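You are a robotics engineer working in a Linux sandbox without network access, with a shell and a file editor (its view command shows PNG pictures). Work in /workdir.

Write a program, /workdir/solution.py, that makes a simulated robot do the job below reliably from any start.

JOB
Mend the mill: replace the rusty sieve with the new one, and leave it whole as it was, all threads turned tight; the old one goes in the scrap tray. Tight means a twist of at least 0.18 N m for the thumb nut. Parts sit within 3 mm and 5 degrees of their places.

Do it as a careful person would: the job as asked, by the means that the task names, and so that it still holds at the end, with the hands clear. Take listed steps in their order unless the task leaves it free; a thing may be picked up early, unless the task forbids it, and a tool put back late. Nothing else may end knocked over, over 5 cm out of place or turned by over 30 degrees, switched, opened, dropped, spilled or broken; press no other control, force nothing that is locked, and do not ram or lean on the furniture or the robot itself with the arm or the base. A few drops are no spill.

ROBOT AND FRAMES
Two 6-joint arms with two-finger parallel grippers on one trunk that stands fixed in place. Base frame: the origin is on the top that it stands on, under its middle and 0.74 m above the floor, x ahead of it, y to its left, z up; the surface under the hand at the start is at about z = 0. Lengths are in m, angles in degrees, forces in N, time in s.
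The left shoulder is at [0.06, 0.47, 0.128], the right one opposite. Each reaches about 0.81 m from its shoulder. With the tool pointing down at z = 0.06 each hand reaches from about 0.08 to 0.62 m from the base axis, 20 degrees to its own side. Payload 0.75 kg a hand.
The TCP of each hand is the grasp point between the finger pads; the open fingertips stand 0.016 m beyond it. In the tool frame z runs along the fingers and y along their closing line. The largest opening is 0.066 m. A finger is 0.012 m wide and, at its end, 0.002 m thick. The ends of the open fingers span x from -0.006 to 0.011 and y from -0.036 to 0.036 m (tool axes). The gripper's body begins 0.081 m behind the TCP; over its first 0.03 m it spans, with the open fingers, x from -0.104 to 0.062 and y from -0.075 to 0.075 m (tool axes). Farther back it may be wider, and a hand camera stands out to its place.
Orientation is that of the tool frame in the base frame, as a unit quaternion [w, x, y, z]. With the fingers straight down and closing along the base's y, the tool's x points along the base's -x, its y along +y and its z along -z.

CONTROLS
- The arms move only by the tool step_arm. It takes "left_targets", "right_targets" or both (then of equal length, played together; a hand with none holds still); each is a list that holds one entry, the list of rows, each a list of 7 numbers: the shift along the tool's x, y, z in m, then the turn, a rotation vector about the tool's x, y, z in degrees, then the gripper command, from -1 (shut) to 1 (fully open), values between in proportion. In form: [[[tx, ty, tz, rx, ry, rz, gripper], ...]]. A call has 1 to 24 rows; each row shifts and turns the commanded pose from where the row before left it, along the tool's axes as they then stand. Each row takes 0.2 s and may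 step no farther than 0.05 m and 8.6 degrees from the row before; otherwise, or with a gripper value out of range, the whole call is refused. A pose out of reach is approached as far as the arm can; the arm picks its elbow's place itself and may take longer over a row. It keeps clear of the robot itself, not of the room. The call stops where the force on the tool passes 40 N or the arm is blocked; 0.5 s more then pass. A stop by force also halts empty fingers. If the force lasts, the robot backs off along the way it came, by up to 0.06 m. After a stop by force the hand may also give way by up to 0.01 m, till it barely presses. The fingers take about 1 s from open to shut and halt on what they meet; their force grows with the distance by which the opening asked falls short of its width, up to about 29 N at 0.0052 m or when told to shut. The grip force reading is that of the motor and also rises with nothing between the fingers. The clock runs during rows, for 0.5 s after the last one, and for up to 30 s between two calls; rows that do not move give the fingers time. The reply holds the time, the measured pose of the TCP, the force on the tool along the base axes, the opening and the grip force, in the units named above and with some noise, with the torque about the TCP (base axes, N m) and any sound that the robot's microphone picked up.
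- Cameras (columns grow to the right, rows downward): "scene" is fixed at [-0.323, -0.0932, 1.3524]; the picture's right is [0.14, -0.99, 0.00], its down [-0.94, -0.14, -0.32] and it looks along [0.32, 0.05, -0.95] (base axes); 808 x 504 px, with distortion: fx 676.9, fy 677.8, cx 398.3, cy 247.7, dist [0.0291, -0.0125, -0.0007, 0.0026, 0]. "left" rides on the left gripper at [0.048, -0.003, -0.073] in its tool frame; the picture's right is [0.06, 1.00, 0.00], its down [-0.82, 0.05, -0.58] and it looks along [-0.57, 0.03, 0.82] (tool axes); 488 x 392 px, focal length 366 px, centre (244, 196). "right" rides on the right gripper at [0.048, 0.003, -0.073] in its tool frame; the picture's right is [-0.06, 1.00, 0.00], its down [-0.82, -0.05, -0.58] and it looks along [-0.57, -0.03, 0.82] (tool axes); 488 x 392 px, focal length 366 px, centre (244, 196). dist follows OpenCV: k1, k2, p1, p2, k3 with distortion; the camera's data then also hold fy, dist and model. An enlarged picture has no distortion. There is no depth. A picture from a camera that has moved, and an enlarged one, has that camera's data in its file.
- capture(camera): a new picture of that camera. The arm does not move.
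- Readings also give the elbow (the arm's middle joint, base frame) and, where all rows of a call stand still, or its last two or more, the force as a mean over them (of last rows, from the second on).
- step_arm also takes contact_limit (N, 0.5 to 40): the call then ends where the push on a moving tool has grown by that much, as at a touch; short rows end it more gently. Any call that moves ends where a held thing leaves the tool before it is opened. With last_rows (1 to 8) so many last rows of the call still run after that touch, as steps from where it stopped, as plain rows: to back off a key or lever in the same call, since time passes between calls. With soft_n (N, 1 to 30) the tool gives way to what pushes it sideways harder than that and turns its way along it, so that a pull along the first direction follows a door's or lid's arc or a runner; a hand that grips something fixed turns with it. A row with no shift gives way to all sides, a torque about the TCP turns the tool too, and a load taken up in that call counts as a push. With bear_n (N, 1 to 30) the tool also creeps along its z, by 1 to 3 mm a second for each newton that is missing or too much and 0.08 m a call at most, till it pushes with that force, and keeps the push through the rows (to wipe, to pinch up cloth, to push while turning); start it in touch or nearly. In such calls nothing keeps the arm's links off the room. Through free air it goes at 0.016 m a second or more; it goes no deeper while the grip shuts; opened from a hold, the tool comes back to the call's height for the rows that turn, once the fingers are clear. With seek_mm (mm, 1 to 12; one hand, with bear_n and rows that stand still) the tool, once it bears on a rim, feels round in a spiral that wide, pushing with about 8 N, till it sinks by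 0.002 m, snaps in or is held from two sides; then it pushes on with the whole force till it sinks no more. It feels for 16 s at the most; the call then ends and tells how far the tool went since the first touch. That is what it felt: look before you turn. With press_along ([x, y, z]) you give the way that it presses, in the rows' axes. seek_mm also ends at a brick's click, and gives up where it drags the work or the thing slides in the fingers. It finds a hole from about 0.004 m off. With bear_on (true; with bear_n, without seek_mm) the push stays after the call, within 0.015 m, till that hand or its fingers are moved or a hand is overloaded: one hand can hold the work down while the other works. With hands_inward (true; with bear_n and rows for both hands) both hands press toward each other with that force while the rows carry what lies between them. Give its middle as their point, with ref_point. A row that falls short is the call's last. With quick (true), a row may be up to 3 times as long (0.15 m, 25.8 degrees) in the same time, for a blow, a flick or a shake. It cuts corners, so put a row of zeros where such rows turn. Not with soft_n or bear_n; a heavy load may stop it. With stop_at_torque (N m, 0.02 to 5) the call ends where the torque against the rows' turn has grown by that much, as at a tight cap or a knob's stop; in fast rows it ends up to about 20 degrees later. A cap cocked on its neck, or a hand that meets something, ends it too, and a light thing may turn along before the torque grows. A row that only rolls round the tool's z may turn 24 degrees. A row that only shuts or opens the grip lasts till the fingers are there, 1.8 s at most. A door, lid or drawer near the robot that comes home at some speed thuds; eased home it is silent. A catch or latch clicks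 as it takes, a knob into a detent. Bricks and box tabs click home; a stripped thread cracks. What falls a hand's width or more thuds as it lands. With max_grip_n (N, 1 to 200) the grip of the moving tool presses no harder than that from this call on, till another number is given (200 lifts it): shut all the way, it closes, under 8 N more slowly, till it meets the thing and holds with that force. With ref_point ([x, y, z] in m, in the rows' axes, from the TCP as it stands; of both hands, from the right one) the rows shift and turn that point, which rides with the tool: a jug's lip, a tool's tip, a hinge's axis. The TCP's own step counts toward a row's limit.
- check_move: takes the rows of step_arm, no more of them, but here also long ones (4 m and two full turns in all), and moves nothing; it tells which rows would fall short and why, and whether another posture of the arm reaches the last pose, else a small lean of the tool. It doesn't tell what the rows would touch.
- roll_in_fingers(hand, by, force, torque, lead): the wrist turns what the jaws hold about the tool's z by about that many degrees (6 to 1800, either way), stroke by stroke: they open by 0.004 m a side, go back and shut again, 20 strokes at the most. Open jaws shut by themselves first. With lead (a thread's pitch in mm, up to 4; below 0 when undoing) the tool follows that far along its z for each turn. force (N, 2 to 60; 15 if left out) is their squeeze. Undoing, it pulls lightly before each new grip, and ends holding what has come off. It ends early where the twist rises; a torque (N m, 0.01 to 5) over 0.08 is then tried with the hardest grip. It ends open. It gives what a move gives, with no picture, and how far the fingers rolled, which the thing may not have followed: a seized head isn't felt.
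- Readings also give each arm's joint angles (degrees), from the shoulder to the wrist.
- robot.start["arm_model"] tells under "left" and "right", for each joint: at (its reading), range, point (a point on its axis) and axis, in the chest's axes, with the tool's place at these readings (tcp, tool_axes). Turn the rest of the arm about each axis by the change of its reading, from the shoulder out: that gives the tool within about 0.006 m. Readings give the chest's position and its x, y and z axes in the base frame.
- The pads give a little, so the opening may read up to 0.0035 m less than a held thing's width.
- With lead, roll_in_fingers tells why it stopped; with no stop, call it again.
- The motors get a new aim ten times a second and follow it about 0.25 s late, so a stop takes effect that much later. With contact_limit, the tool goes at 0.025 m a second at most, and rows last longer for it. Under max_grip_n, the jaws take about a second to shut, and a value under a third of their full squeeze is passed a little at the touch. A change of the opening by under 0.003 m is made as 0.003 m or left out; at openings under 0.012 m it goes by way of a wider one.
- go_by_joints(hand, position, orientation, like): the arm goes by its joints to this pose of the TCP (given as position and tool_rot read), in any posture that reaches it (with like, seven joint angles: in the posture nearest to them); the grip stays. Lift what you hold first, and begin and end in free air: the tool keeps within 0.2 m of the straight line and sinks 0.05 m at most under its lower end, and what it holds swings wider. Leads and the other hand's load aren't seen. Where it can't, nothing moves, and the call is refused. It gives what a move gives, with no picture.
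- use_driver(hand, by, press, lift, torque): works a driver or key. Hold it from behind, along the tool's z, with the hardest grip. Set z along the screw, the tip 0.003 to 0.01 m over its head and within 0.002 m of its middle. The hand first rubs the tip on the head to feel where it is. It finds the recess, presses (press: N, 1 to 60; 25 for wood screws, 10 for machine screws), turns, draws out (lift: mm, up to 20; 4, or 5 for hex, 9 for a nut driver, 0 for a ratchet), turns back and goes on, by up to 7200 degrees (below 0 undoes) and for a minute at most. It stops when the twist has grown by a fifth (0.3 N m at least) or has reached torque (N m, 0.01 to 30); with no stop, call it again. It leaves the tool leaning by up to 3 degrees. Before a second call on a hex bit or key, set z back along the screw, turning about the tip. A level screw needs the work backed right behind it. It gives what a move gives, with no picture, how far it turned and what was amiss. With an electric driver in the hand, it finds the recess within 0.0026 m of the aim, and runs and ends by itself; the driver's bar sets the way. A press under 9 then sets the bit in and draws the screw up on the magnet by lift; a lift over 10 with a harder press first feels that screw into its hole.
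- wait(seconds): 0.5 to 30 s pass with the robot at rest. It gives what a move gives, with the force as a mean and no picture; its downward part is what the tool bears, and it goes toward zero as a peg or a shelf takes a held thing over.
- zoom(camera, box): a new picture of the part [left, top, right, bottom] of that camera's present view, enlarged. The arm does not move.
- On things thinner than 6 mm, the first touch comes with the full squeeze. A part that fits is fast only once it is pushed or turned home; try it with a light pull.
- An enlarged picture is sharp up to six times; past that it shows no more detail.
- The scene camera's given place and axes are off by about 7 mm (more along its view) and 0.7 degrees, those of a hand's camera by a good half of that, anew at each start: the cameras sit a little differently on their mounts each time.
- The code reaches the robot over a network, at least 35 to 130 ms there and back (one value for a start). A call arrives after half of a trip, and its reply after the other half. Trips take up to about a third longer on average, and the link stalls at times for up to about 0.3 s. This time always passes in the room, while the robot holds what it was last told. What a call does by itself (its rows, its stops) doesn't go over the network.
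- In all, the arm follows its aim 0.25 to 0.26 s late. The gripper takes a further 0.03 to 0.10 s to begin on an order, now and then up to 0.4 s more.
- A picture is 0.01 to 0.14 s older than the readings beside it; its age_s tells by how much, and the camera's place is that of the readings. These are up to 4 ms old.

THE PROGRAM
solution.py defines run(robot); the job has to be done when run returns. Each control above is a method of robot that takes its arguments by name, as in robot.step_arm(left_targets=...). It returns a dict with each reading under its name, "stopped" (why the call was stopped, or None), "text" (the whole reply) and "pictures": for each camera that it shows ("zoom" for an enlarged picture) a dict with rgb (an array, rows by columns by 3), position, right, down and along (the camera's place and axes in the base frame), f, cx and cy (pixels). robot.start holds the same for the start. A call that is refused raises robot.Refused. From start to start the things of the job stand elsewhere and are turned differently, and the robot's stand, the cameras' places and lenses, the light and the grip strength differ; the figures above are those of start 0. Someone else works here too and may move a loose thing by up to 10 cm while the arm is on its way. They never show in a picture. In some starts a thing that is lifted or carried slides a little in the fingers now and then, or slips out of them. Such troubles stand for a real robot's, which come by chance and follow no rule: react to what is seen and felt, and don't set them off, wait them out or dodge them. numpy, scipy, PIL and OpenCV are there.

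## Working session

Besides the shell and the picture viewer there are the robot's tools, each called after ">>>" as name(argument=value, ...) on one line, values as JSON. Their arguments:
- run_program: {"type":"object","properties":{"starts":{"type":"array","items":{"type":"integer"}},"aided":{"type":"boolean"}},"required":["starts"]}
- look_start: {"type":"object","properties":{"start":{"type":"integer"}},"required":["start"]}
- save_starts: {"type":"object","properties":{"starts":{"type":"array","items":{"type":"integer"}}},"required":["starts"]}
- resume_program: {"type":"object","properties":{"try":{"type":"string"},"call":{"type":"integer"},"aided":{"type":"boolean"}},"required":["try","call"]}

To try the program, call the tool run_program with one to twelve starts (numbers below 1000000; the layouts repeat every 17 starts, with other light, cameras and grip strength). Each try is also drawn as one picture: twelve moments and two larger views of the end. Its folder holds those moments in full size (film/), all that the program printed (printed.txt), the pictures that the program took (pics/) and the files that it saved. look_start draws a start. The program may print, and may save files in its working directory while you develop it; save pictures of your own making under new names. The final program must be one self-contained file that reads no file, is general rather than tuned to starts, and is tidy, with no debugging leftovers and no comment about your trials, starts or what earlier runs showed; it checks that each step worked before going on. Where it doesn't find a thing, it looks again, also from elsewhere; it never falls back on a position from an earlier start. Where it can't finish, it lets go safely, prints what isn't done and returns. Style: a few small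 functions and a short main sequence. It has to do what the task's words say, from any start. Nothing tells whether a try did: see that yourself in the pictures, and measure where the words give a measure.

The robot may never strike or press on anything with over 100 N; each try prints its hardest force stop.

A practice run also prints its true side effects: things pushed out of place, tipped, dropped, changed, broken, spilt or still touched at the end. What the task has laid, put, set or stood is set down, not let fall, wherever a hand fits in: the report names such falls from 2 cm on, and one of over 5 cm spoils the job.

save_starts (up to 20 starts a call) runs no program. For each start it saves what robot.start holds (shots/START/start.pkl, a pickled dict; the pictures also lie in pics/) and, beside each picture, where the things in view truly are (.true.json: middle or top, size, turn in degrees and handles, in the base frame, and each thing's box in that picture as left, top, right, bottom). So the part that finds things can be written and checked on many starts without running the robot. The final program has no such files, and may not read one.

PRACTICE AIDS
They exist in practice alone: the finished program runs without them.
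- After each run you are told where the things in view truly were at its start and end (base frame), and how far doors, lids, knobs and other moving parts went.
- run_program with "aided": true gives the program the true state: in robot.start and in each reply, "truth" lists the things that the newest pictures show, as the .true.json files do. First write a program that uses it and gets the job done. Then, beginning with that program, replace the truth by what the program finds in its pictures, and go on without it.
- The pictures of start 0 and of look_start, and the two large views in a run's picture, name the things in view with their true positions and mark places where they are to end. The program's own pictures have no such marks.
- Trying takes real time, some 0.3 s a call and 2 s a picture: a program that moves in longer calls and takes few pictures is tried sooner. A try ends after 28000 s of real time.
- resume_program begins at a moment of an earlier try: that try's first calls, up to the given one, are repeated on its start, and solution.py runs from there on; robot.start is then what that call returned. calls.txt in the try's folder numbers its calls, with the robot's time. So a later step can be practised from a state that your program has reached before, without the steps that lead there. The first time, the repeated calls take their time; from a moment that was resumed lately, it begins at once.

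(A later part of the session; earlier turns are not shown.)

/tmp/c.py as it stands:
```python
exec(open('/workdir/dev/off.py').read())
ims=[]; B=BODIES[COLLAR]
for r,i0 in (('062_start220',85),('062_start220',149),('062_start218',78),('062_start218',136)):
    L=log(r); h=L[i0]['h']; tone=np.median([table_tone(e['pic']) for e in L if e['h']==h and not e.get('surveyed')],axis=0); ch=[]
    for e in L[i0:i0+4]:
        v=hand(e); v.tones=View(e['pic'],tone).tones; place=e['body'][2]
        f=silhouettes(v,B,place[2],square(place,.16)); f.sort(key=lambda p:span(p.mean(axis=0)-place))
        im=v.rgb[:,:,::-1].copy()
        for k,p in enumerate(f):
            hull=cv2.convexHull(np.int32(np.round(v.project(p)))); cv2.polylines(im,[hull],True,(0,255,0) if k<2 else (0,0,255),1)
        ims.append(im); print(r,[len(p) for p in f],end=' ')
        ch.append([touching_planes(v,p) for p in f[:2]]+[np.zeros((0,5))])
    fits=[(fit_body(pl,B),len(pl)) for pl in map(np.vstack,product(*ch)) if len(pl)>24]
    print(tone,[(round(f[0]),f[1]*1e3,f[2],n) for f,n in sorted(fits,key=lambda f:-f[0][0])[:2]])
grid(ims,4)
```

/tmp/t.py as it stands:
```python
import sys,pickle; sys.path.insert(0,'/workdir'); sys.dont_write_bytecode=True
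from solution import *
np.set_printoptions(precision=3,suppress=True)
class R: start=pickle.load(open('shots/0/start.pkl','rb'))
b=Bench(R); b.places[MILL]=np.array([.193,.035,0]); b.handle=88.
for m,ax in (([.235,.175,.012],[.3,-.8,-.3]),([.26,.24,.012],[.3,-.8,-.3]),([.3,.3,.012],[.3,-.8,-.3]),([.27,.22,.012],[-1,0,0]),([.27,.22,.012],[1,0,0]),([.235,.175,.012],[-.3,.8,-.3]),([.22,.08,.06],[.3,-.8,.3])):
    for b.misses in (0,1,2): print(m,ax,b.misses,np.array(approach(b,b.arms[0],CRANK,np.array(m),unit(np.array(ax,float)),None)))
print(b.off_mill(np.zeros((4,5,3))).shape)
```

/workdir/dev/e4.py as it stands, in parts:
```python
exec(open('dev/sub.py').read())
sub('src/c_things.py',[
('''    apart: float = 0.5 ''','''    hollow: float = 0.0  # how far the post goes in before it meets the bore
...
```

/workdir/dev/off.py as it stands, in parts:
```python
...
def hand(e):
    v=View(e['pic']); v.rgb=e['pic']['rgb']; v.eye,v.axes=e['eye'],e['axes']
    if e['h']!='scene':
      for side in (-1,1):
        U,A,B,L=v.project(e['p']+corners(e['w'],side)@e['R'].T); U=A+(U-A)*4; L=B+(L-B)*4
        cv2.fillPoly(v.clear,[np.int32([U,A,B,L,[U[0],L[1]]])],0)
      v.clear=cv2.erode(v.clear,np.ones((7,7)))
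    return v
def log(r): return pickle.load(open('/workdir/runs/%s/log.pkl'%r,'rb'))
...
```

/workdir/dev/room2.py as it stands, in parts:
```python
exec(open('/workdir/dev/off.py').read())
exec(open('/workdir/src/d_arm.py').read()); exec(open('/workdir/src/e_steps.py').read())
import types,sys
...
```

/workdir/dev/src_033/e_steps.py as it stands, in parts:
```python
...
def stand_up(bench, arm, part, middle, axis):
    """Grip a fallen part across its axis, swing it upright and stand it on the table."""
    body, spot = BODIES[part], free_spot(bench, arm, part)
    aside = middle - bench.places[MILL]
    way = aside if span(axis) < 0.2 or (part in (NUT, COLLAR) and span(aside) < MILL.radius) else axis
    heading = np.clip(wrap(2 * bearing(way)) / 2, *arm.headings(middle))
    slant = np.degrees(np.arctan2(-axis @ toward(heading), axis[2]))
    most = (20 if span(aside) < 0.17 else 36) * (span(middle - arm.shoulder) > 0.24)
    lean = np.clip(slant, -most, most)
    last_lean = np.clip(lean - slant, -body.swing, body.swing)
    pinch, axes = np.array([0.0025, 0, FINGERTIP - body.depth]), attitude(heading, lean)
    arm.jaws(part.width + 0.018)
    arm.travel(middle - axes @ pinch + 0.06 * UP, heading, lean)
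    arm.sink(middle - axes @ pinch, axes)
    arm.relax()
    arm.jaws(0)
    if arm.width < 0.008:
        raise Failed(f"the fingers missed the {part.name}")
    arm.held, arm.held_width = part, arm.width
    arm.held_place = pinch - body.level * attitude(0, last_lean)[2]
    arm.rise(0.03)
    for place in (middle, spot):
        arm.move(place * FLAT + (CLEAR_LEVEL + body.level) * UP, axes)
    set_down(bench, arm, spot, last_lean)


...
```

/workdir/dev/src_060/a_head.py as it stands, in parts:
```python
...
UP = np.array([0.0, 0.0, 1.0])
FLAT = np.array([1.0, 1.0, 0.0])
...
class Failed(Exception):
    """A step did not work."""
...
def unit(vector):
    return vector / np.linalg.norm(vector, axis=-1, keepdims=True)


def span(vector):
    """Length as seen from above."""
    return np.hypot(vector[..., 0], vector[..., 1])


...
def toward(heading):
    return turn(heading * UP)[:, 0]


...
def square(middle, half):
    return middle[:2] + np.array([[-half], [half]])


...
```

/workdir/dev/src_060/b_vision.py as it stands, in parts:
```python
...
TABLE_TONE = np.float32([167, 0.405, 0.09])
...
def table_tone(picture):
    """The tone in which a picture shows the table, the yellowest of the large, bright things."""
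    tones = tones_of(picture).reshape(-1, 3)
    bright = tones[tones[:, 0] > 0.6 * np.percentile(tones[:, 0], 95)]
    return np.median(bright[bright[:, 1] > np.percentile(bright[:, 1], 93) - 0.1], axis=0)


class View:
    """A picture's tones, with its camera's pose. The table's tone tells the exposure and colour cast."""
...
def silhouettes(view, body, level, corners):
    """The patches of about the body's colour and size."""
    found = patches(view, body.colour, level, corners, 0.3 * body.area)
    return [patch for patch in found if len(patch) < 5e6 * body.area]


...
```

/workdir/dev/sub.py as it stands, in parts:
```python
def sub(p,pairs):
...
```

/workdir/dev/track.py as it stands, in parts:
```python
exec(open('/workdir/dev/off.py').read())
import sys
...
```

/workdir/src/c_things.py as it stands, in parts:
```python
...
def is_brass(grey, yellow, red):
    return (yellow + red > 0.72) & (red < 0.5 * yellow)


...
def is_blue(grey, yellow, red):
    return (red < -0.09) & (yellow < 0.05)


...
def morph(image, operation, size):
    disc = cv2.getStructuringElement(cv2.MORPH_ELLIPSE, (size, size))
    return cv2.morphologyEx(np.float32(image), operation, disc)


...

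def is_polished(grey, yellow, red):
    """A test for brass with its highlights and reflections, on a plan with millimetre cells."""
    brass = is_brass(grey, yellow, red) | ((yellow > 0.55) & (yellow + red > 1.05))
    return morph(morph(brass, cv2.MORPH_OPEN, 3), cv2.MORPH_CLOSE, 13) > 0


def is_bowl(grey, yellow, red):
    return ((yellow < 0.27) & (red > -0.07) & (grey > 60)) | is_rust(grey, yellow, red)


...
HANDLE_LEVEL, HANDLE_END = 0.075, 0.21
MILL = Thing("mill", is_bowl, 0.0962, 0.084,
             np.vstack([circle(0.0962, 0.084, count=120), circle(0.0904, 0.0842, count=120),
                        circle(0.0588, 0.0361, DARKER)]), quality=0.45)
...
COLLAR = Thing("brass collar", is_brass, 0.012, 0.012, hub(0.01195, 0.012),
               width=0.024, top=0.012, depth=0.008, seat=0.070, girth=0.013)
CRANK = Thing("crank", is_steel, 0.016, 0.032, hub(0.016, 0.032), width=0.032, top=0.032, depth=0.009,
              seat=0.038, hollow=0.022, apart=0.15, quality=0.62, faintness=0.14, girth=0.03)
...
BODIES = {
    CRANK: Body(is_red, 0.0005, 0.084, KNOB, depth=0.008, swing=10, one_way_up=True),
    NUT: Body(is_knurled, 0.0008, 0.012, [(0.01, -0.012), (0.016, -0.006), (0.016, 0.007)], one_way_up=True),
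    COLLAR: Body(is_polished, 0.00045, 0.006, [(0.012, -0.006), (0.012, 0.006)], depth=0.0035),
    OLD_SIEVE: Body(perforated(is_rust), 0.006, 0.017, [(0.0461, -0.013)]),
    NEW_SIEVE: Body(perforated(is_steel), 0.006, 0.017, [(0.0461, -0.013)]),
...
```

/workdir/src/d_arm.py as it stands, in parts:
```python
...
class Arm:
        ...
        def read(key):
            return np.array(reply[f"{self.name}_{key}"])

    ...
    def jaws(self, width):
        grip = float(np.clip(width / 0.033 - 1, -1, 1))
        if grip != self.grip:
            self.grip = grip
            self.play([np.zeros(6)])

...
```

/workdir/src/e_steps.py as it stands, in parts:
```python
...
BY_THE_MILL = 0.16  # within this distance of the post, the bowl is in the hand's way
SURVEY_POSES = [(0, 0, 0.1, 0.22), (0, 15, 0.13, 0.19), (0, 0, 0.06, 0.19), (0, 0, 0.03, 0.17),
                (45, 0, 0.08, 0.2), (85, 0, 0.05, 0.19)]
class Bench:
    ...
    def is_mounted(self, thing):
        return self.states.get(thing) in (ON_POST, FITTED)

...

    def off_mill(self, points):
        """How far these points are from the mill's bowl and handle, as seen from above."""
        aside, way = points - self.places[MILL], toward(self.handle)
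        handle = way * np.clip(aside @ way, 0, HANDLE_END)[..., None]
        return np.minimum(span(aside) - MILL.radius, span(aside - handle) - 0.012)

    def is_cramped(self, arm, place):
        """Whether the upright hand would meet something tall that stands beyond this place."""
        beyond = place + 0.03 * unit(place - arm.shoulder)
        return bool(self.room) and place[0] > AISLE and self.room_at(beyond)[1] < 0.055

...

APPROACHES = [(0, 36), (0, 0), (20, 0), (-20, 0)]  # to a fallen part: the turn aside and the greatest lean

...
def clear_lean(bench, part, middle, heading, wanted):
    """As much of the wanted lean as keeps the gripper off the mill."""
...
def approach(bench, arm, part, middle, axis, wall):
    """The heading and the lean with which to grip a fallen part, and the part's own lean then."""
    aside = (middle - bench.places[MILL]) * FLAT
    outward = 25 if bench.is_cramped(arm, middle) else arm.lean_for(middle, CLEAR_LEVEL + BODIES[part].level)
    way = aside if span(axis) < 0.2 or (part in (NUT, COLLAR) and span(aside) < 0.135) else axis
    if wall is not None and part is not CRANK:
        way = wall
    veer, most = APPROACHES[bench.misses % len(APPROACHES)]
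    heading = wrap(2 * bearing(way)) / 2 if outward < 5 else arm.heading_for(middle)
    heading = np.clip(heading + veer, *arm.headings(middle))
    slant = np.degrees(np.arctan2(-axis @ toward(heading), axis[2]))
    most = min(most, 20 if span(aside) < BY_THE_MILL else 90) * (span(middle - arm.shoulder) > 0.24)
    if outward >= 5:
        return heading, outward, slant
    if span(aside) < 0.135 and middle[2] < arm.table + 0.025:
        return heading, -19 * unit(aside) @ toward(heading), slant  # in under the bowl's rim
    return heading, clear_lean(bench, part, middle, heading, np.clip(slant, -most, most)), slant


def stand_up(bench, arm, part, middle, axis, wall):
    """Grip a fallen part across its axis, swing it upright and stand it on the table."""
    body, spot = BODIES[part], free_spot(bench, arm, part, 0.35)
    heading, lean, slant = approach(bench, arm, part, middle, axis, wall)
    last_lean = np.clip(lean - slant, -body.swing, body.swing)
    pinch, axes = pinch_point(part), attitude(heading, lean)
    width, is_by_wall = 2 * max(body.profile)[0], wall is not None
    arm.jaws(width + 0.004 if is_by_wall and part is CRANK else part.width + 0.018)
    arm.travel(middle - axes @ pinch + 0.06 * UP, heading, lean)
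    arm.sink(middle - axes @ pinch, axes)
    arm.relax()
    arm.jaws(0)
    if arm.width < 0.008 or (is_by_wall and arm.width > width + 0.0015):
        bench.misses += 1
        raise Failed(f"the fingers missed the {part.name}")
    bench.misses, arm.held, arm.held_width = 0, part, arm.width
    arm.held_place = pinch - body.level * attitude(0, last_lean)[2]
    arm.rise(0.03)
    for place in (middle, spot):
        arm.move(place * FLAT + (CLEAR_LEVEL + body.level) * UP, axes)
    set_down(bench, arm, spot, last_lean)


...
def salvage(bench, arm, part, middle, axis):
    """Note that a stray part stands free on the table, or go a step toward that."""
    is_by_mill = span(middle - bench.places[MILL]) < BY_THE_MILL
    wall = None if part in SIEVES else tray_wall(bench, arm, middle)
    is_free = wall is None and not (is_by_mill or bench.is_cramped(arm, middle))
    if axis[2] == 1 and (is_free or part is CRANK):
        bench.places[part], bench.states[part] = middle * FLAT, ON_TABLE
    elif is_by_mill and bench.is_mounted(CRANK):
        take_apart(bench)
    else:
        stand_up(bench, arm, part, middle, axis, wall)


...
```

View /workdir/dev/m.png

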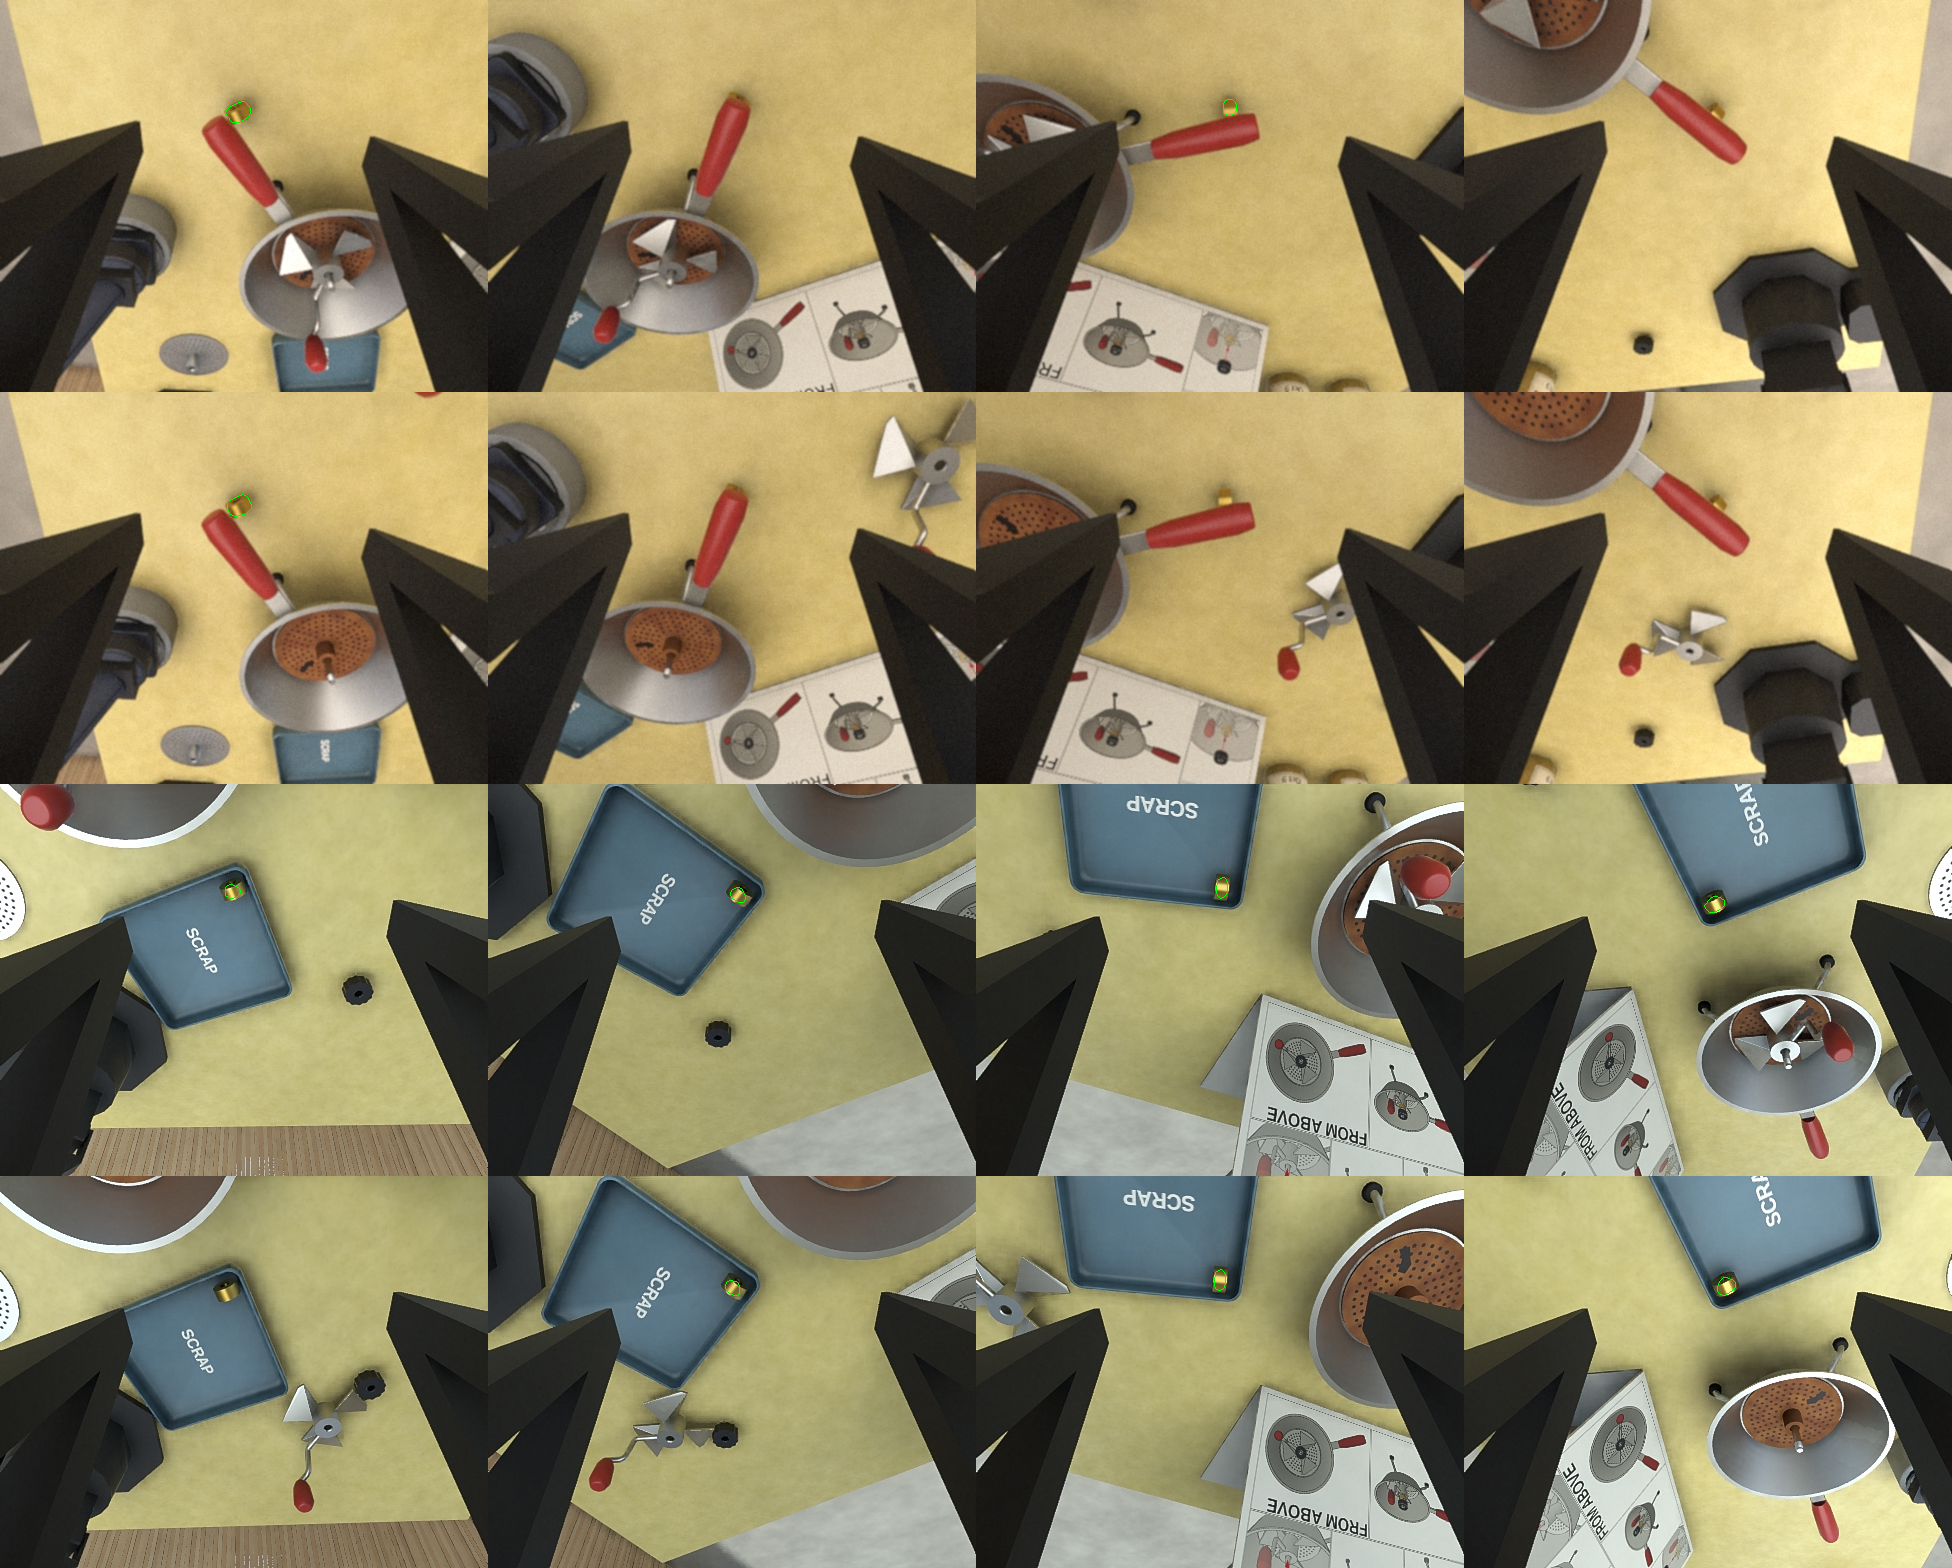

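```bash
cd /workdir && cat runs/05[45]_*/printed.txt runs/06[01]_*/printed.txt | grep Mishap | sort | uniq -c | sort -rn; grep -h "INJECTED DROP" runs/*/printed.txt | sed 's/.*DROP //; s/ [0-9.]*$//' | sort | uniq -c
cat > /tmp/e.py <<'EOF'
exec(open('dev/sub.py').read())
sub('src/c_things.py', [(("def is_polished", "def is_bowl"), '''def is_polished(grey, yellow, red):
    """A test for brass with its highlights and reflections, on a plan with millimetre cells."""
    brass = is_brass(grey, yellow, red) | ((yellow > 0.55) & (yellow + red > 1.05))
    brass, blue = morph(brass, cv2.MORPH_OPEN, 3), is_blue(grey, yellow, red)
    in_tray = morph(blue, cv2.MORPH_CLOSE, 31) * ~blue * ((grey < 110) | (yellow > 0.25))
    return morph(brass + in_tray * morph(brass, cv2.MORPH_DILATE, 17), cv2.MORPH_CLOSE, 13) > 0


''')])
EOF
cp -r src dev/src_062; python3 /tmp/e.py; python3 /tmp/c.py
```

```text
     11 Mishap: the crank was not found.
     11 Mishap: the brass collar was not found.
     10 Mishap: the fingers missed the crank.
      8 Mishap: the crank slipped from the fingers.
      4 Mishap: the brass collar slipped from the fingers.
      2 Mishap: the new sieve is not where it was.
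      2 Mishap: the new sieve does not sit in its place.
      2 Mishap: the crank has shifted in the fingers.
      2 Mishap: the brass collar is not where it was.
      1 Mishap: the thumb nut is not where it was.
      1 Mishap: the thumb nut has shifted in the fingers.
      1 Mishap: the new sieve slipped from the fingers.
      1 Mishap: the new sieve has shifted in the fingers.
     34 brass collar
     27 crank
      5 new sieve
     11 rusty sieve
     38 thumb nut
062_start220 [291] 062_start220 [] 062_start220 [148] 062_start220 [] [177.31   0.42   0.12] [(25, array([114.76, 163.08,   2.46]), array([-0.42,  0.91,  0.01]), 48)]
062_start220 [294] 062_start220 [] 062_start220 [] 062_start220 [] [177.31   0.42   0.12] []
062_start218 [408] 062_start218 [411] 062_start218 [363] 062_start218 [518] [180.13   0.35   0.03] [(70, array([ 261.28, -262.61,   16.44]), array([-0.32,  0.94,  0.09]), 96), (62, array([ 261.32, -262.69,   16.19]), array([-0.34,  0.93,  0.15]), 72)]
062_start218 [403] 062_start218 [408] 062_start218 [351] 062_start218 [498] [180.13   0.35   0.03] [(69, array([ 262.01, -262.  ,   16.41]), array([-0.39,  0.91,  0.11]), 96), (61, array([ 262.09, -262.11,   16.11]), array([-0.36,  0.91,  0.2 ]), 72)]
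```

```bash
cd /workdir && cat > /tmp/e.py <<'EOF'
exec(open('dev/sub.py').read())
sub('src/e_steps.py', [
(("    def off_mill(", "    def is_cramped("), '''    def from_handle(self, points):
        """The level way from the middle line of the mill's handle to these points."""
        aside, way = (points - self.places[MILL]) * FLAT, toward(self.handle)
        return aside - way * np.clip(aside @ way, 0, HANDLE_END)[..., None]

    def off_mill(self, points):
        """How far these points are from the mill's bowl and handle, as seen from above."""
        off_bowl = span(points - self.places[MILL]) - MILL.radius
        return np.minimum(off_bowl, span(self.from_handle(points)) - 0.012)

'''),
("""    aside = (middle - bench.places[MILL]) * FLAT
    outward =""", """    aside, is_low = (middle - bench.places[MILL]) * FLAT, middle[2] < arm.table + LOW
    if is_low and span(aside) > 0.135 and span(bench.from_handle(middle)) < BY_THE_HANDLE:
        aside = bench.from_handle(middle)
    outward ="""),
("""    if span(aside) < 0.135 and middle[2] < arm.table + 0.025:
        return heading, -19 * unit(aside) @ toward(heading), slant  # in under the bowl's rim
""", """    if is_low and span(aside) < 0.135:
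        return heading, -19 * unit(aside) @ toward(heading), slant  # in under the rim or the handle
"""),
("""    is_free = wall is None and not (is_by_mill or bench.is_cramped(arm, middle))
""", """    is_by_handle = span(bench.from_handle(middle)) < BY_THE_HANDLE
    is_free = wall is None and not (is_by_mill or is_by_handle or bench.is_cramped(arm, middle))
"""),
("""    elif is_by_mill and bench.is_mounted(CRANK):
""", """    elif middle[2] < arm.table + LOW and bench.off_mill(middle) < 0:
        raise Failed(f"the {part.name} lies under the mill")
    elif is_by_mill and bench.is_mounted(CRANK):
"""),
("SURVEY_POSES = [", "BY_THE_HANDLE = 0.055\nSURVEY_POSES = ["),
("APPROACHES = [", "LOW = 0.025  # a part whose middle is lower than this lies on the table\nAPPROACHES = ["),
])
EOF
python3 /tmp/e.py; awk 'length>110' src/*.py; cat > /tmp/r.py <<'EOF'
exec(open('/workdir/dev/off.py').read())
import dataclasses,os
def old(grey, yellow, red):
    brass = is_brass(grey, yellow, red) | ((yellow > 0.55) & (yellow + red > 1.05))
    return morph(morph(brass, cv2.MORPH_OPEN, 3), cv2.MORPH_CLOSE, 13) > 0
B=BODIES[COLLAR]; O=dataclasses.replace(B,colour=old); n=d=0
for f in sorted(glob.glob('runs/0[456]?_*/printed.txt')):
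    if '< measure_fallen left brass' not in open(f).read() and '< measure_fallen right brass' not in open(f).read(): continue
    r=f.split('/')[1]
    if not os.path.exists(f'runs/{r}/log.pkl'): continue
    L=log(r)
    for i,e in enumerate(L):
        if e.get('body') and e['body'][0]=='brass collar' and e['body'][1]:
            tone=np.median([table_tone(x['pic']) for x in L[:24] if x['h']==e['h']] or [TABLE_TONE],axis=0)
            v=hand(e); v.tones=View(e['pic'],tone).tones; p=e['body'][2]
            a,b=([len(s) for s in silhouettes(v,X,p[2],square(p,.16))] for X in (O,B)); n+=1
            if a!=b: d+=1; print(r,i,a,b)
print(n,d)
EOF
timeout 280 python3 /tmp/r.py; sh dev/build.sh final; python3 /tmp/t.py | head -9
```

```text
104 0
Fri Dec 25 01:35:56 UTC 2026
[0.235, 0.175, 0.012] [0.3, -0.8, -0.3] 0 [ -69.444   -7.288 -109.347]
[0.235, 0.175, 0.012] [0.3, -0.8, -0.3] 1 [ -69.444   -7.288 -109.347]
[0.235, 0.175, 0.012] [0.3, -0.8, -0.3] 2 [ -49.444  -12.85  -110.489]
[0.26, 0.24, 0.012] [0.3, -0.8, -0.3] 0 [ -69.444  -22.909 -109.347]
[0.26, 0.24, 0.012] [0.3, -0.8, -0.3] 1 [ -69.444    0.    -109.347]
[0.26, 0.24, 0.012] [0.3, -0.8, -0.3] 2 [ -49.444    0.    -110.489]
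[0.3, 0.3, 0.012] [0.3, -0.8, -0.3] 0 [ -69.444  -36.    -109.347]
[0.3, 0.3, 0.012] [0.3, -0.8, -0.3] 1 [ -69.444    0.    -109.347]
[0.3, 0.3, 0.012] [0.3, -0.8, -0.3] 2 [ -49.444    0.    -110.489]
```

```bash
cd /workdir && cat > /tmp/e.py <<'EOF'
exec(open('dev/sub.py').read())
sub('src/e_steps.py', [
(("    if is_low and span(aside) < 0.135:\n", "def stand_up("), '''    lean = np.clip(slant, -most, most)
    if is_low and span(aside) < 0.135:
        lean = -19 * unit(aside) @ toward(heading)  # in under the rim or the handle
    return heading, clear_lean(bench, part, middle, heading, lean), slant


'''),
("    arm.jaws(width + 0.004 if is_by_wall and part is CRANK else part.width + 0.018)\n",
 "    arm.jaws(width + 0.004 if is_by_wall and (part is CRANK or bench.misses) else part.width + 0.018)\n"),
])
EOF
python3 /tmp/e.py; awk 'length>110' src/*.py; sh dev/build.sh final; cat >> /tmp/t.py <<'EOF'
b.misses=0
for m in ([.3,.05,.005],[.28,.11,.005],[.23,.21,.005],[.16,.2,.005],[.2,.27,.005]): print('collar',m,np.array(approach(b,b.arms[0],COLLAR,np.array(m),UP,None)))
EOF
python3 /tmp/t.py | sed -n '1,3p;23,30p'; sh dev/build.sh "CHANCE={('thumb nut',True):.6,('brass collar',True):1}; RANGE=(0.13,0.22); SEED=63; LASTSTEP=1; MAXTRIES=5; MAXPICS=200"
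```

```text
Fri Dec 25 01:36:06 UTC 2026
[0.235, 0.175, 0.012] [0.3, -0.8, -0.3] 0 [ -69.444   -3.975 -109.347]
[0.235, 0.175, 0.012] [0.3, -0.8, -0.3] 1 [ -69.444   -3.975 -109.347]
[0.235, 0.175, 0.012] [0.3, -0.8, -0.3] 2 [ -49.444  -12.85  -110.489]
collar [0.3, 0.05, 0.005] [  7.98 -19.     0.  ]
collar [0.28, 0.11, 0.005] [ 40.764 -19.      0.   ]
collar [0.23, 0.21, 0.005] [ -2. -19.   0.]
collar [0.16, 0.2, 0.005] [-2. 19.  0.]
collar [0.2, 0.27, 0.005] [-89.25  19.     0.  ]
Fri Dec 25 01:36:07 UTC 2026
```

>>> run_program(starts=[224,204,205,206,209,210,212,214,216,219,218,220], aided=true)

```text
start 224: the program ran to its end; ended at 775 s after 675 calls; force stops 0; side effects: none; picture: runs/063_start224/film.png
truly, at the start (base frame, m): food mill bowl middle [0.192, 0.084, 0.046], turned -93.0 degrees; new sieve middle [0.009, -0.202, 0.012], turned -96.0 degrees; paddle crank middle [0.184, 0.023, 0.088], turned -113.0 degrees; thumb nut middle [0.191, 0.035, 0.091], turned -93.0 degrees; rusty sieve middle [0.191, 0.035, 0.048], turned -93.0 degrees; scrap top [0.209, -0.186, 0.004], turned -79.0 degrees; scrap tray middle [0.209, -0.186, 0.011], turned -79.0 degrees; food mill leaflet middle [0.469, 0.018, 0.133], turned -100.0 degrees
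truly, at the end (base frame, m): food mill bowl middle [0.188, 0.076, 0.046], turned -94.0 degrees; new sieve middle [0.009, -0.202, 0.012], turned -96.0 degrees; paddle crank middle [0.232, 0.326, 0.048], turned -70.0 degrees; brass collar middle [0.364, 0.359, 0.006], turned 102.0 degrees; thumb nut middle [0.337, 0.448, 0.01], turned -143.0 degrees; rusty sieve middle [0.186, 0.027, 0.048], turned -94.0 degrees; scrap top [0.209, -0.186, 0.004], turned -79.0 degrees; canning jar middle [0.54, 0.47, 0.059], turned -76.0 degrees; food mill leaflet middle [0.469, 0.018, 0.133], turned -100.0 degrees; scrap tray middle [0.209, -0.186, 0.011], turned -79.0 degrees

start 204: the program ran to its end; ended at 511 s after 458 calls; force stops 0; side effects: none; picture: runs/063_start204/film.png
truly, at the start (base frame, m): food mill bowl middle [0.192, 0.122, 0.046], turned -80.0 degrees; new sieve middle [0.018, -0.193, 0.012], turned -113.0 degrees; paddle crank middle [0.198, 0.06, 0.088], turned -100.0 degrees; thumb nut middle [0.202, 0.073, 0.091], turned -80.0 degrees; rusty sieve middle [0.202, 0.073, 0.048], turned -80.0 degrees; scrap top [0.203, -0.269, 0.004], turned -87.0 degrees; food mill leaflet middle [0.493, 0.034, 0.133], turned -88.0 degrees; scrap tray middle [0.203, -0.269, 0.011], turned -87.0 degrees
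truly, at the end (base frame, m): food mill bowl middle [0.194, 0.119, 0.046], turned -78.0 degrees; new sieve middle [0.018, -0.193, 0.012], turned -113.0 degrees; paddle crank middle [0.248, 0.279, 0.048], turned -54.0 degrees; brass collar middle [0.338, 0.397, 0.006], turned 68.0 degrees; thumb nut middle [0.301, 0.491, 0.01], turned -10.0 degrees; rusty sieve middle [0.206, 0.071, 0.048], turned -78.0 degrees; scrap top [0.203, -0.269, 0.004], turned -87.0 degrees; scrap tray middle [0.203, -0.269, 0.011], turned -87.0 degrees; canning jar middle [0.54, 0.47, 0.059], turned -76.0 degrees; food mill leaflet middle [0.493, 0.034, 0.133], turned -88.0 degrees; canning jar middle [0.51, 0.58, 0.059], turned -101.0 degrees

start 205: the program ran to its end; ended at 423 s after 384 calls; force stops 0; side effects: none; picture: runs/063_start205/film.png
truly, at the start (base frame, m): food mill bowl middle [0.2, -0.124, 0.046], turned 99.0 degrees; new sieve middle [0.277, 0.17, 0.012], turned 75.0 degrees; paddle crank middle [0.197, -0.062, 0.088], turned 79.0 degrees; thumb nut middle [0.192, -0.076, 0.091], turned 99.0 degrees; rusty sieve middle [0.192, -0.076, 0.048], turned 99.0 degrees; scrap top [0.043, 0.176, 0.004], turned 86.0 degrees; scrap tray middle [0.043, 0.176, 0.011], turned 86.0 degrees
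truly, at the end (base frame, m): food mill bowl middle [0.2, -0.125, 0.046], turned 100.0 degrees; new sieve middle [0.277, 0.17, 0.012], turned 75.0 degrees; paddle crank middle [0.311, -0.364, 0.048], turned 24.0 degrees; brass collar middle [0.052, -0.188, 0.006], turned -12.0 degrees; thumb nut middle [0.195, -0.259, 0.01], turned 44.0 degrees; rusty sieve middle [0.191, -0.077, 0.048], turned 100.0 degrees; scrap top [0.043, 0.176, 0.004], turned 86.0 degrees; scrap tray middle [0.043, 0.176, 0.011], turned 86.0 degrees

start 206: the program ran to its end; ended at 810 s after 728 calls; force stops 0; side effects: none; picture: runs/063_start206/film.png
truly, at the start (base frame, m): food mill bowl middle [0.207, 0.104, 0.046], turned -104.0 degrees; new sieve middle [0.045, -0.201, 0.012], turned -122.0 degrees; paddle crank middle [0.186, 0.045, 0.088], turned -124.0 degrees; thumb nut middle [0.195, 0.056, 0.091], turned -104.0 degrees; rusty sieve middle [0.195, 0.056, 0.048], turned -104.0 degrees; scrap top [0.242, -0.245, 0.004], turned -73.0 degrees; food mill leaflet middle [0.464, 0.045, 0.133], turned -93.0 degrees; scrap tray middle [0.242, -0.245, 0.011], turned -73.0 degrees; canning jar middle [0.54, 0.47, 0.059], turned -76.0 degrees
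truly, at the end (base frame, m): food mill bowl middle [0.206, 0.101, 0.046], turned -103.0 degrees; new sieve middle [0.045, -0.201, 0.012], turned -122.0 degrees; paddle crank middle [0.282, 0.322, 0.048], turned -64.0 degrees; brass collar middle [0.208, 0.127, 0.006], turned -144.0 degrees; thumb nut middle [0.314, 0.485, 0.01], turned 173.0 degrees; rusty sieve middle [0.196, 0.053, 0.048], turned -103.0 degrees; scrap top [0.242, -0.245, 0.004], turned -73.0 degrees; scrap tray middle [0.242, -0.245, 0.011], turned -73.0 degrees; food mill leaflet middle [0.464, 0.045, 0.133], turned -93.0 degrees

start 209: the program ran to its end; ended at 535 s after 498 calls; force stops 0; side effects: none; picture: runs/063_start209/film.png
truly, at the start (base frame, m): food mill bowl middle [0.19, 0.113, 0.046], turned -100.0 degrees; new sieve middle [0.034, -0.176, 0.012], turned -125.0 degrees; paddle crank middle [0.174, 0.053, 0.088], turned -120.0 degrees; thumb nut middle [0.182, 0.064, 0.091], turned -100.0 degrees; rusty sieve middle [0.182, 0.064, 0.048], turned -100.0 degrees; scrap top [0.241, -0.196, 0.004], turned -63.0 degrees; food mill leaflet middle [0.473, -0.013, 0.133], turned -89.0 degrees; scrap tray middle [0.241, -0.196, 0.011], turned -63.0 degrees; canning jar middle [0.54, 0.47, 0.059], turned -76.0 degrees
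truly, at the end (base frame, m): food mill bowl middle [0.19, 0.112, 0.046], turned -100.0 degrees; new sieve middle [0.034, -0.176, 0.012], turned -125.0 degrees; paddle crank middle [0.27, 0.276, 0.048], turned -62.0 degrees; brass collar middle [0.416, 0.324, 0.006], turned 180.0 degrees; thumb nut middle [0.325, 0.433, 0.01], turned 30.0 degrees; rusty sieve middle [0.182, 0.063, 0.048], turned -100.0 degrees; scrap top [0.241, -0.196, 0.004], turned -63.0 degrees; canning jar middle [0.54, 0.47, 0.059], turned -76.0 degrees; scrap tray middle [0.241, -0.196, 0.011], turned -63.0 degrees; food mill leaflet middle [0.473, -0.013, 0.133], turned -89.0 degrees

start 210: the program ran to its end; ended at 525 s after 480 calls; force stops 0; side effects: none; picture: runs/063_start210/film.png
truly, at the start (base frame, m): food mill bowl middle [0.201, 0.096, 0.046], turned -111.0 degrees; new sieve middle [0.026, -0.171, 0.012], turned -88.0 degrees; paddle crank middle [0.174, 0.04, 0.088], turned -131.0 degrees; thumb nut middle [0.185, 0.049, 0.091], turned -111.0 degrees; rusty sieve middle [0.185, 0.049, 0.048], turned -111.0 degrees; scrap top [0.213, -0.194, 0.004], turned -97.0 degrees; food mill leaflet middle [0.478, 0.065, 0.133], turned -85.0 degrees; scrap tray middle [0.213, -0.194, 0.011], turned -97.0 degrees
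truly, at the end (base frame, m): food mill bowl middle [0.196, 0.089, 0.046], turned -106.0 degrees; new sieve middle [0.026, -0.171, 0.012], turned -88.0 degrees; paddle crank middle [0.284, 0.354, 0.048], turned -65.0 degrees; brass collar middle [0.311, 0.519, 0.006], turned -146.0 degrees; thumb nut middle [0.08, 0.202, 0.01], turned 167.0 degrees; rusty sieve middle [0.184, 0.042, 0.048], turned -106.0 degrees; scrap top [0.213, -0.194, 0.004], turned -97.0 degrees; canning jar middle [0.51, 0.58, 0.059], turned -101.0 degrees; canning jar middle [0.54, 0.47, 0.059], turned -76.0 degrees; scrap tray middle [0.213, -0.194, 0.011], turned -97.0 degrees

start 212: the program ran to its end; ended at 683 s after 568 calls; force stops 0; side effects: none; picture: runs/063_start212/film.png
truly, at the start (base frame, m): food mill bowl middle [0.189, 0.027, 0.046], turned -94.0 degrees; new sieve middle [0.028, -0.201, 0.012], turned -95.0 degrees; paddle crank middle [0.179, -0.034, 0.088], turned -114.0 degrees; thumb nut middle [0.186, -0.022, 0.091], turned -94.0 degrees; rusty sieve middle [0.186, -0.022, 0.048], turned -94.0 degrees; scrap top [0.217, -0.237, 0.004], turned -81.0 degrees; canning jar middle [0.54, 0.47, 0.059], turned -76.0 degrees; canning jar middle [0.51, 0.58, 0.059], turned -101.0 degrees; scrap tray middle [0.217, -0.237, 0.011], turned -81.0 degrees; food mill leaflet middle [0.494, -0.067, 0.133], turned -95.0 degrees
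truly, at the end (base frame, m): food mill bowl middle [0.192, 0.033, 0.046], turned -88.0 degrees; new sieve middle [0.028, -0.201, 0.012], turned -95.0 degrees; paddle crank middle [0.189, -0.03, 0.088], turned -108.0 degrees; thumb nut middle [0.065, -0.115, 0.01], turned 120.0 degrees; rusty sieve middle [0.195, -0.016, 0.048], turned -88.0 degrees; scrap top [0.217, -0.237, 0.004], turned -81.0 degrees; scrap tray middle [0.217, -0.237, 0.011], turned -81.0 degrees; canning jar middle [0.51, 0.58, 0.059], turned -101.0 degrees; canning jar middle [0.54, 0.47, 0.059], turned -76.0 degrees; food mill leaflet middle [0.494, -0.067, 0.133], turned -95.0 degrees

start 214: the program ran to its end; ended at 567 s after 505 calls; force stops 0; side effects: none; picture: runs/063_start214/film.png
truly, at the start (base frame, m): food mill bowl middle [0.163, 0.092, 0.046], turned -92.0 degrees; new sieve middle [0.005, -0.152, 0.012], turned -91.0 degrees; paddle crank middle [0.156, 0.03, 0.088], turned -112.0 degrees; thumb nut middle [0.163, 0.042, 0.091], turned -92.0 degrees; rusty sieve middle [0.163, 0.042, 0.048], turned -92.0 degrees; scrap top [0.21, -0.209, 0.004], turned -83.0 degrees; food mill leaflet middle [0.448, -0.066, 0.133], turned -97.0 degrees; scrap tray middle [0.21, -0.209, 0.011], turned -83.0 degrees
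truly, at the end (base frame, m): food mill bowl middle [0.164, 0.08, 0.046], turned -89.0 degrees; new sieve middle [0.005, -0.152, 0.012], turned -91.0 degrees; paddle crank middle [0.235, 0.237, 0.048], turned -77.0 degrees; brass collar middle [0.409, 0.277, 0.006], turned -112.0 degrees; thumb nut middle [0.334, 0.361, 0.01], turned -48.0 degrees; rusty sieve middle [0.166, 0.031, 0.048], turned -89.0 degrees; scrap top [0.21, -0.209, 0.004], turned -83.0 degrees; canning jar middle [0.54, 0.47, 0.059], turned -76.0 degrees; food mill leaflet middle [0.448, -0.066, 0.133], turned -97.0 degrees; scrap tray middle [0.21, -0.209, 0.011], turned -83.0 degrees

start 216: the program ran to its end; ended at 726 s after 657 calls; force stops 0; side effects: none; picture: runs/063_start216/film.png
truly, at the start (base frame, m): food mill bowl middle [0.159, 0.111, 0.046], turned -90.0 degrees; new sieve middle [0.116, -0.245, 0.012], turned -119.0 degrees; paddle crank middle [0.153, 0.049, 0.088], turned -110.0 degrees; thumb nut middle [0.16, 0.062, 0.091], turned -90.0 degrees; rusty sieve middle [0.16, 0.062, 0.048], turned -90.0 degrees; scrap top [0.326, -0.193, 0.004], turned -96.0 degrees; food mill leaflet middle [0.453, 0.179, 0.133], turned -87.0 degrees; scrap tray middle [0.326, -0.193, 0.011], turned -96.0 degrees; canning jar middle [0.54, 0.47, 0.059], turned -76.0 degrees
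truly, at the end (base frame, m): food mill bowl middle [0.159, 0.109, 0.046], turned -90.0 degrees; new sieve middle [0.116, -0.245, 0.012], turned -119.0 degrees; paddle crank middle [0.161, 0.25, 0.048], turned 27.0 degrees; brass collar middle [0.306, 0.465, 0.006], turned -178.0 degrees; thumb nut middle [0.385, 0.496, 0.01], turned 1.0 degrees; rusty sieve middle [0.16, 0.06, 0.048], turned -90.0 degrees; scrap top [0.326, -0.193, 0.004], turned -96.0 degrees; canning jar middle [0.51, 0.58, 0.059], turned -101.0 degrees; canning jar middle [0.54, 0.47, 0.059], turned -76.0 degrees; food mill leaflet middle [0.453, 0.179, 0.133], turned -87.0 degrees; scrap tray middle [0.326, -0.193, 0.011], turned -96.0 degrees

start 219: the program ran to its end; ended at 596 s after 570 calls; force stops 0; side effects: none; picture: runs/063_start219/film.png
truly, at the start (base frame, m): food mill bowl middle [0.214, 0.11, 0.046], turned -71.0 degrees; new sieve middle [0.027, -0.187, 0.012], turned -108.0 degrees; paddle crank middle [0.229, 0.05, 0.088], turned -91.0 degrees; brass collar middle [0.231, 0.064, 0.076], turned -71.0 degrees; thumb nut middle [0.231, 0.064, 0.091], turned -71.0 degrees; rusty sieve middle [0.231, 0.064, 0.048], turned -71.0 degrees; scrap top [0.237, -0.225, 0.004], turned -97.0 degrees; food mill leaflet middle [0.49, -0.03, 0.133], turned -87.0 degrees; scrap tray middle [0.237, -0.225, 0.011], turned -97.0 degrees
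truly, at the end (base frame, m): food mill bowl middle [0.215, 0.109, 0.046], turned -69.0 degrees; new sieve middle [0.027, -0.187, 0.012], turned -108.0 degrees; paddle crank middle [0.245, 0.282, 0.048], turned -45.0 degrees; brass collar middle [0.394, 0.337, 0.006], turned -133.0 degrees; thumb nut middle [0.336, 0.409, 0.01], turned -16.0 degrees; rusty sieve middle [0.233, 0.064, 0.048], turned -69.0 degrees; scrap top [0.237, -0.225, 0.004], turned -97.0 degrees; canning jar middle [0.54, 0.47, 0.059], turned -76.0 degrees; scrap tray middle [0.237, -0.225, 0.011], turned -97.0 degrees; food mill leaflet middle [0.49, -0.03, 0.133], turned -87.0 degrees

start 218: the program ran to its end; ended at 508 s after 470 calls; force stops 0; side effects: none; picture: runs/063_start218/film.png
truly, at the start (base frame, m): food mill bowl middle [0.201, -0.067, 0.046], turned -99.0 degrees; new sieve middle [-0.006, -0.271, 0.012], turned -89.0 degrees; paddle crank middle [0.186, -0.127, 0.088], turned -119.0 degrees; thumb nut middle [0.195, -0.116, 0.091], turned -99.0 degrees; rusty sieve middle [0.195, -0.116, 0.048], turned -99.0 degrees; scrap top [0.225, -0.345, 0.004], turned -70.0 degrees; canning jar middle [0.51, 0.48, 0.059], turned -101.0 degrees; canning jar middle [0.54, 0.37, 0.059], turned -76.0 degrees; scrap tray middle [0.225, -0.345, 0.011], turned -70.0 degrees
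truly, at the end (base frame, m): food mill bowl middle [0.203, -0.065, 0.046], turned -96.0 degrees; new sieve middle [-0.006, -0.271, 0.012], turned -89.0 degrees; paddle crank middle [0.192, -0.126, 0.088], turned -115.0 degrees; brass collar middle [0.268, -0.305, 0.01], turned 159.0 degrees; thumb nut middle [0.222, -0.201, 0.01], turned -57.0 degrees; rusty sieve middle [0.2, -0.114, 0.048], turned -96.0 degrees; scrap top [0.225, -0.345, 0.004], turned -70.0 degrees; scrap tray middle [0.225, -0.345, 0.011], turned -70.0 degrees; canning jar middle [0.51, 0.48, 0.059], turned -101.0 degrees; canning jar middle [0.54, 0.37, 0.059], turned -76.0 degrees

start 220: the program ran to its end; ended at 718 s after 641 calls; force stops 0; side effects: none; picture: runs/063_start220/film.png
truly, at the start (base frame, m): food mill bowl middle [0.21, 0.06, 0.046], turned -77.0 degrees; new sieve middle [0.072, -0.261, 0.012], turned -103.0 degrees; paddle crank middle [0.219, -0.002, 0.088], turned -97.0 degrees; thumb nut middle [0.222, 0.012, 0.091], turned -77.0 degrees; rusty sieve middle [0.222, 0.012, 0.048], turned -77.0 degrees; scrap top [0.283, -0.248, 0.004], turned -77.0 degrees; food mill leaflet middle [0.49, 0.147, 0.133], turned -93.0 degrees; scrap tray middle [0.283, -0.248, 0.011], turned -77.0 degrees
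truly, at the end (base frame, m): food mill bowl middle [0.208, 0.06, 0.046], turned -75.0 degrees; new sieve middle [0.072, -0.261, 0.012], turned -103.0 degrees; paddle crank middle [0.322, 0.436, 0.048], turned -11.0 degrees; brass collar middle [0.247, 0.206, 0.006], turned -68.0 degrees; thumb nut middle [0.225, 0.286, 0.01], turned 168.0 degrees; rusty sieve middle [0.222, 0.013, 0.048], turned -75.0 degrees; scrap top [0.283, -0.248, 0.004], turned -77.0 degrees; food mill leaflet middle [0.49, 0.147, 0.133], turned -93.0 degrees; scrap tray middle [0.283, -0.248, 0.011], turned -77.0 degrees; canning jar middle [0.54, 0.47, 0.059], turned -76.0 degrees
```

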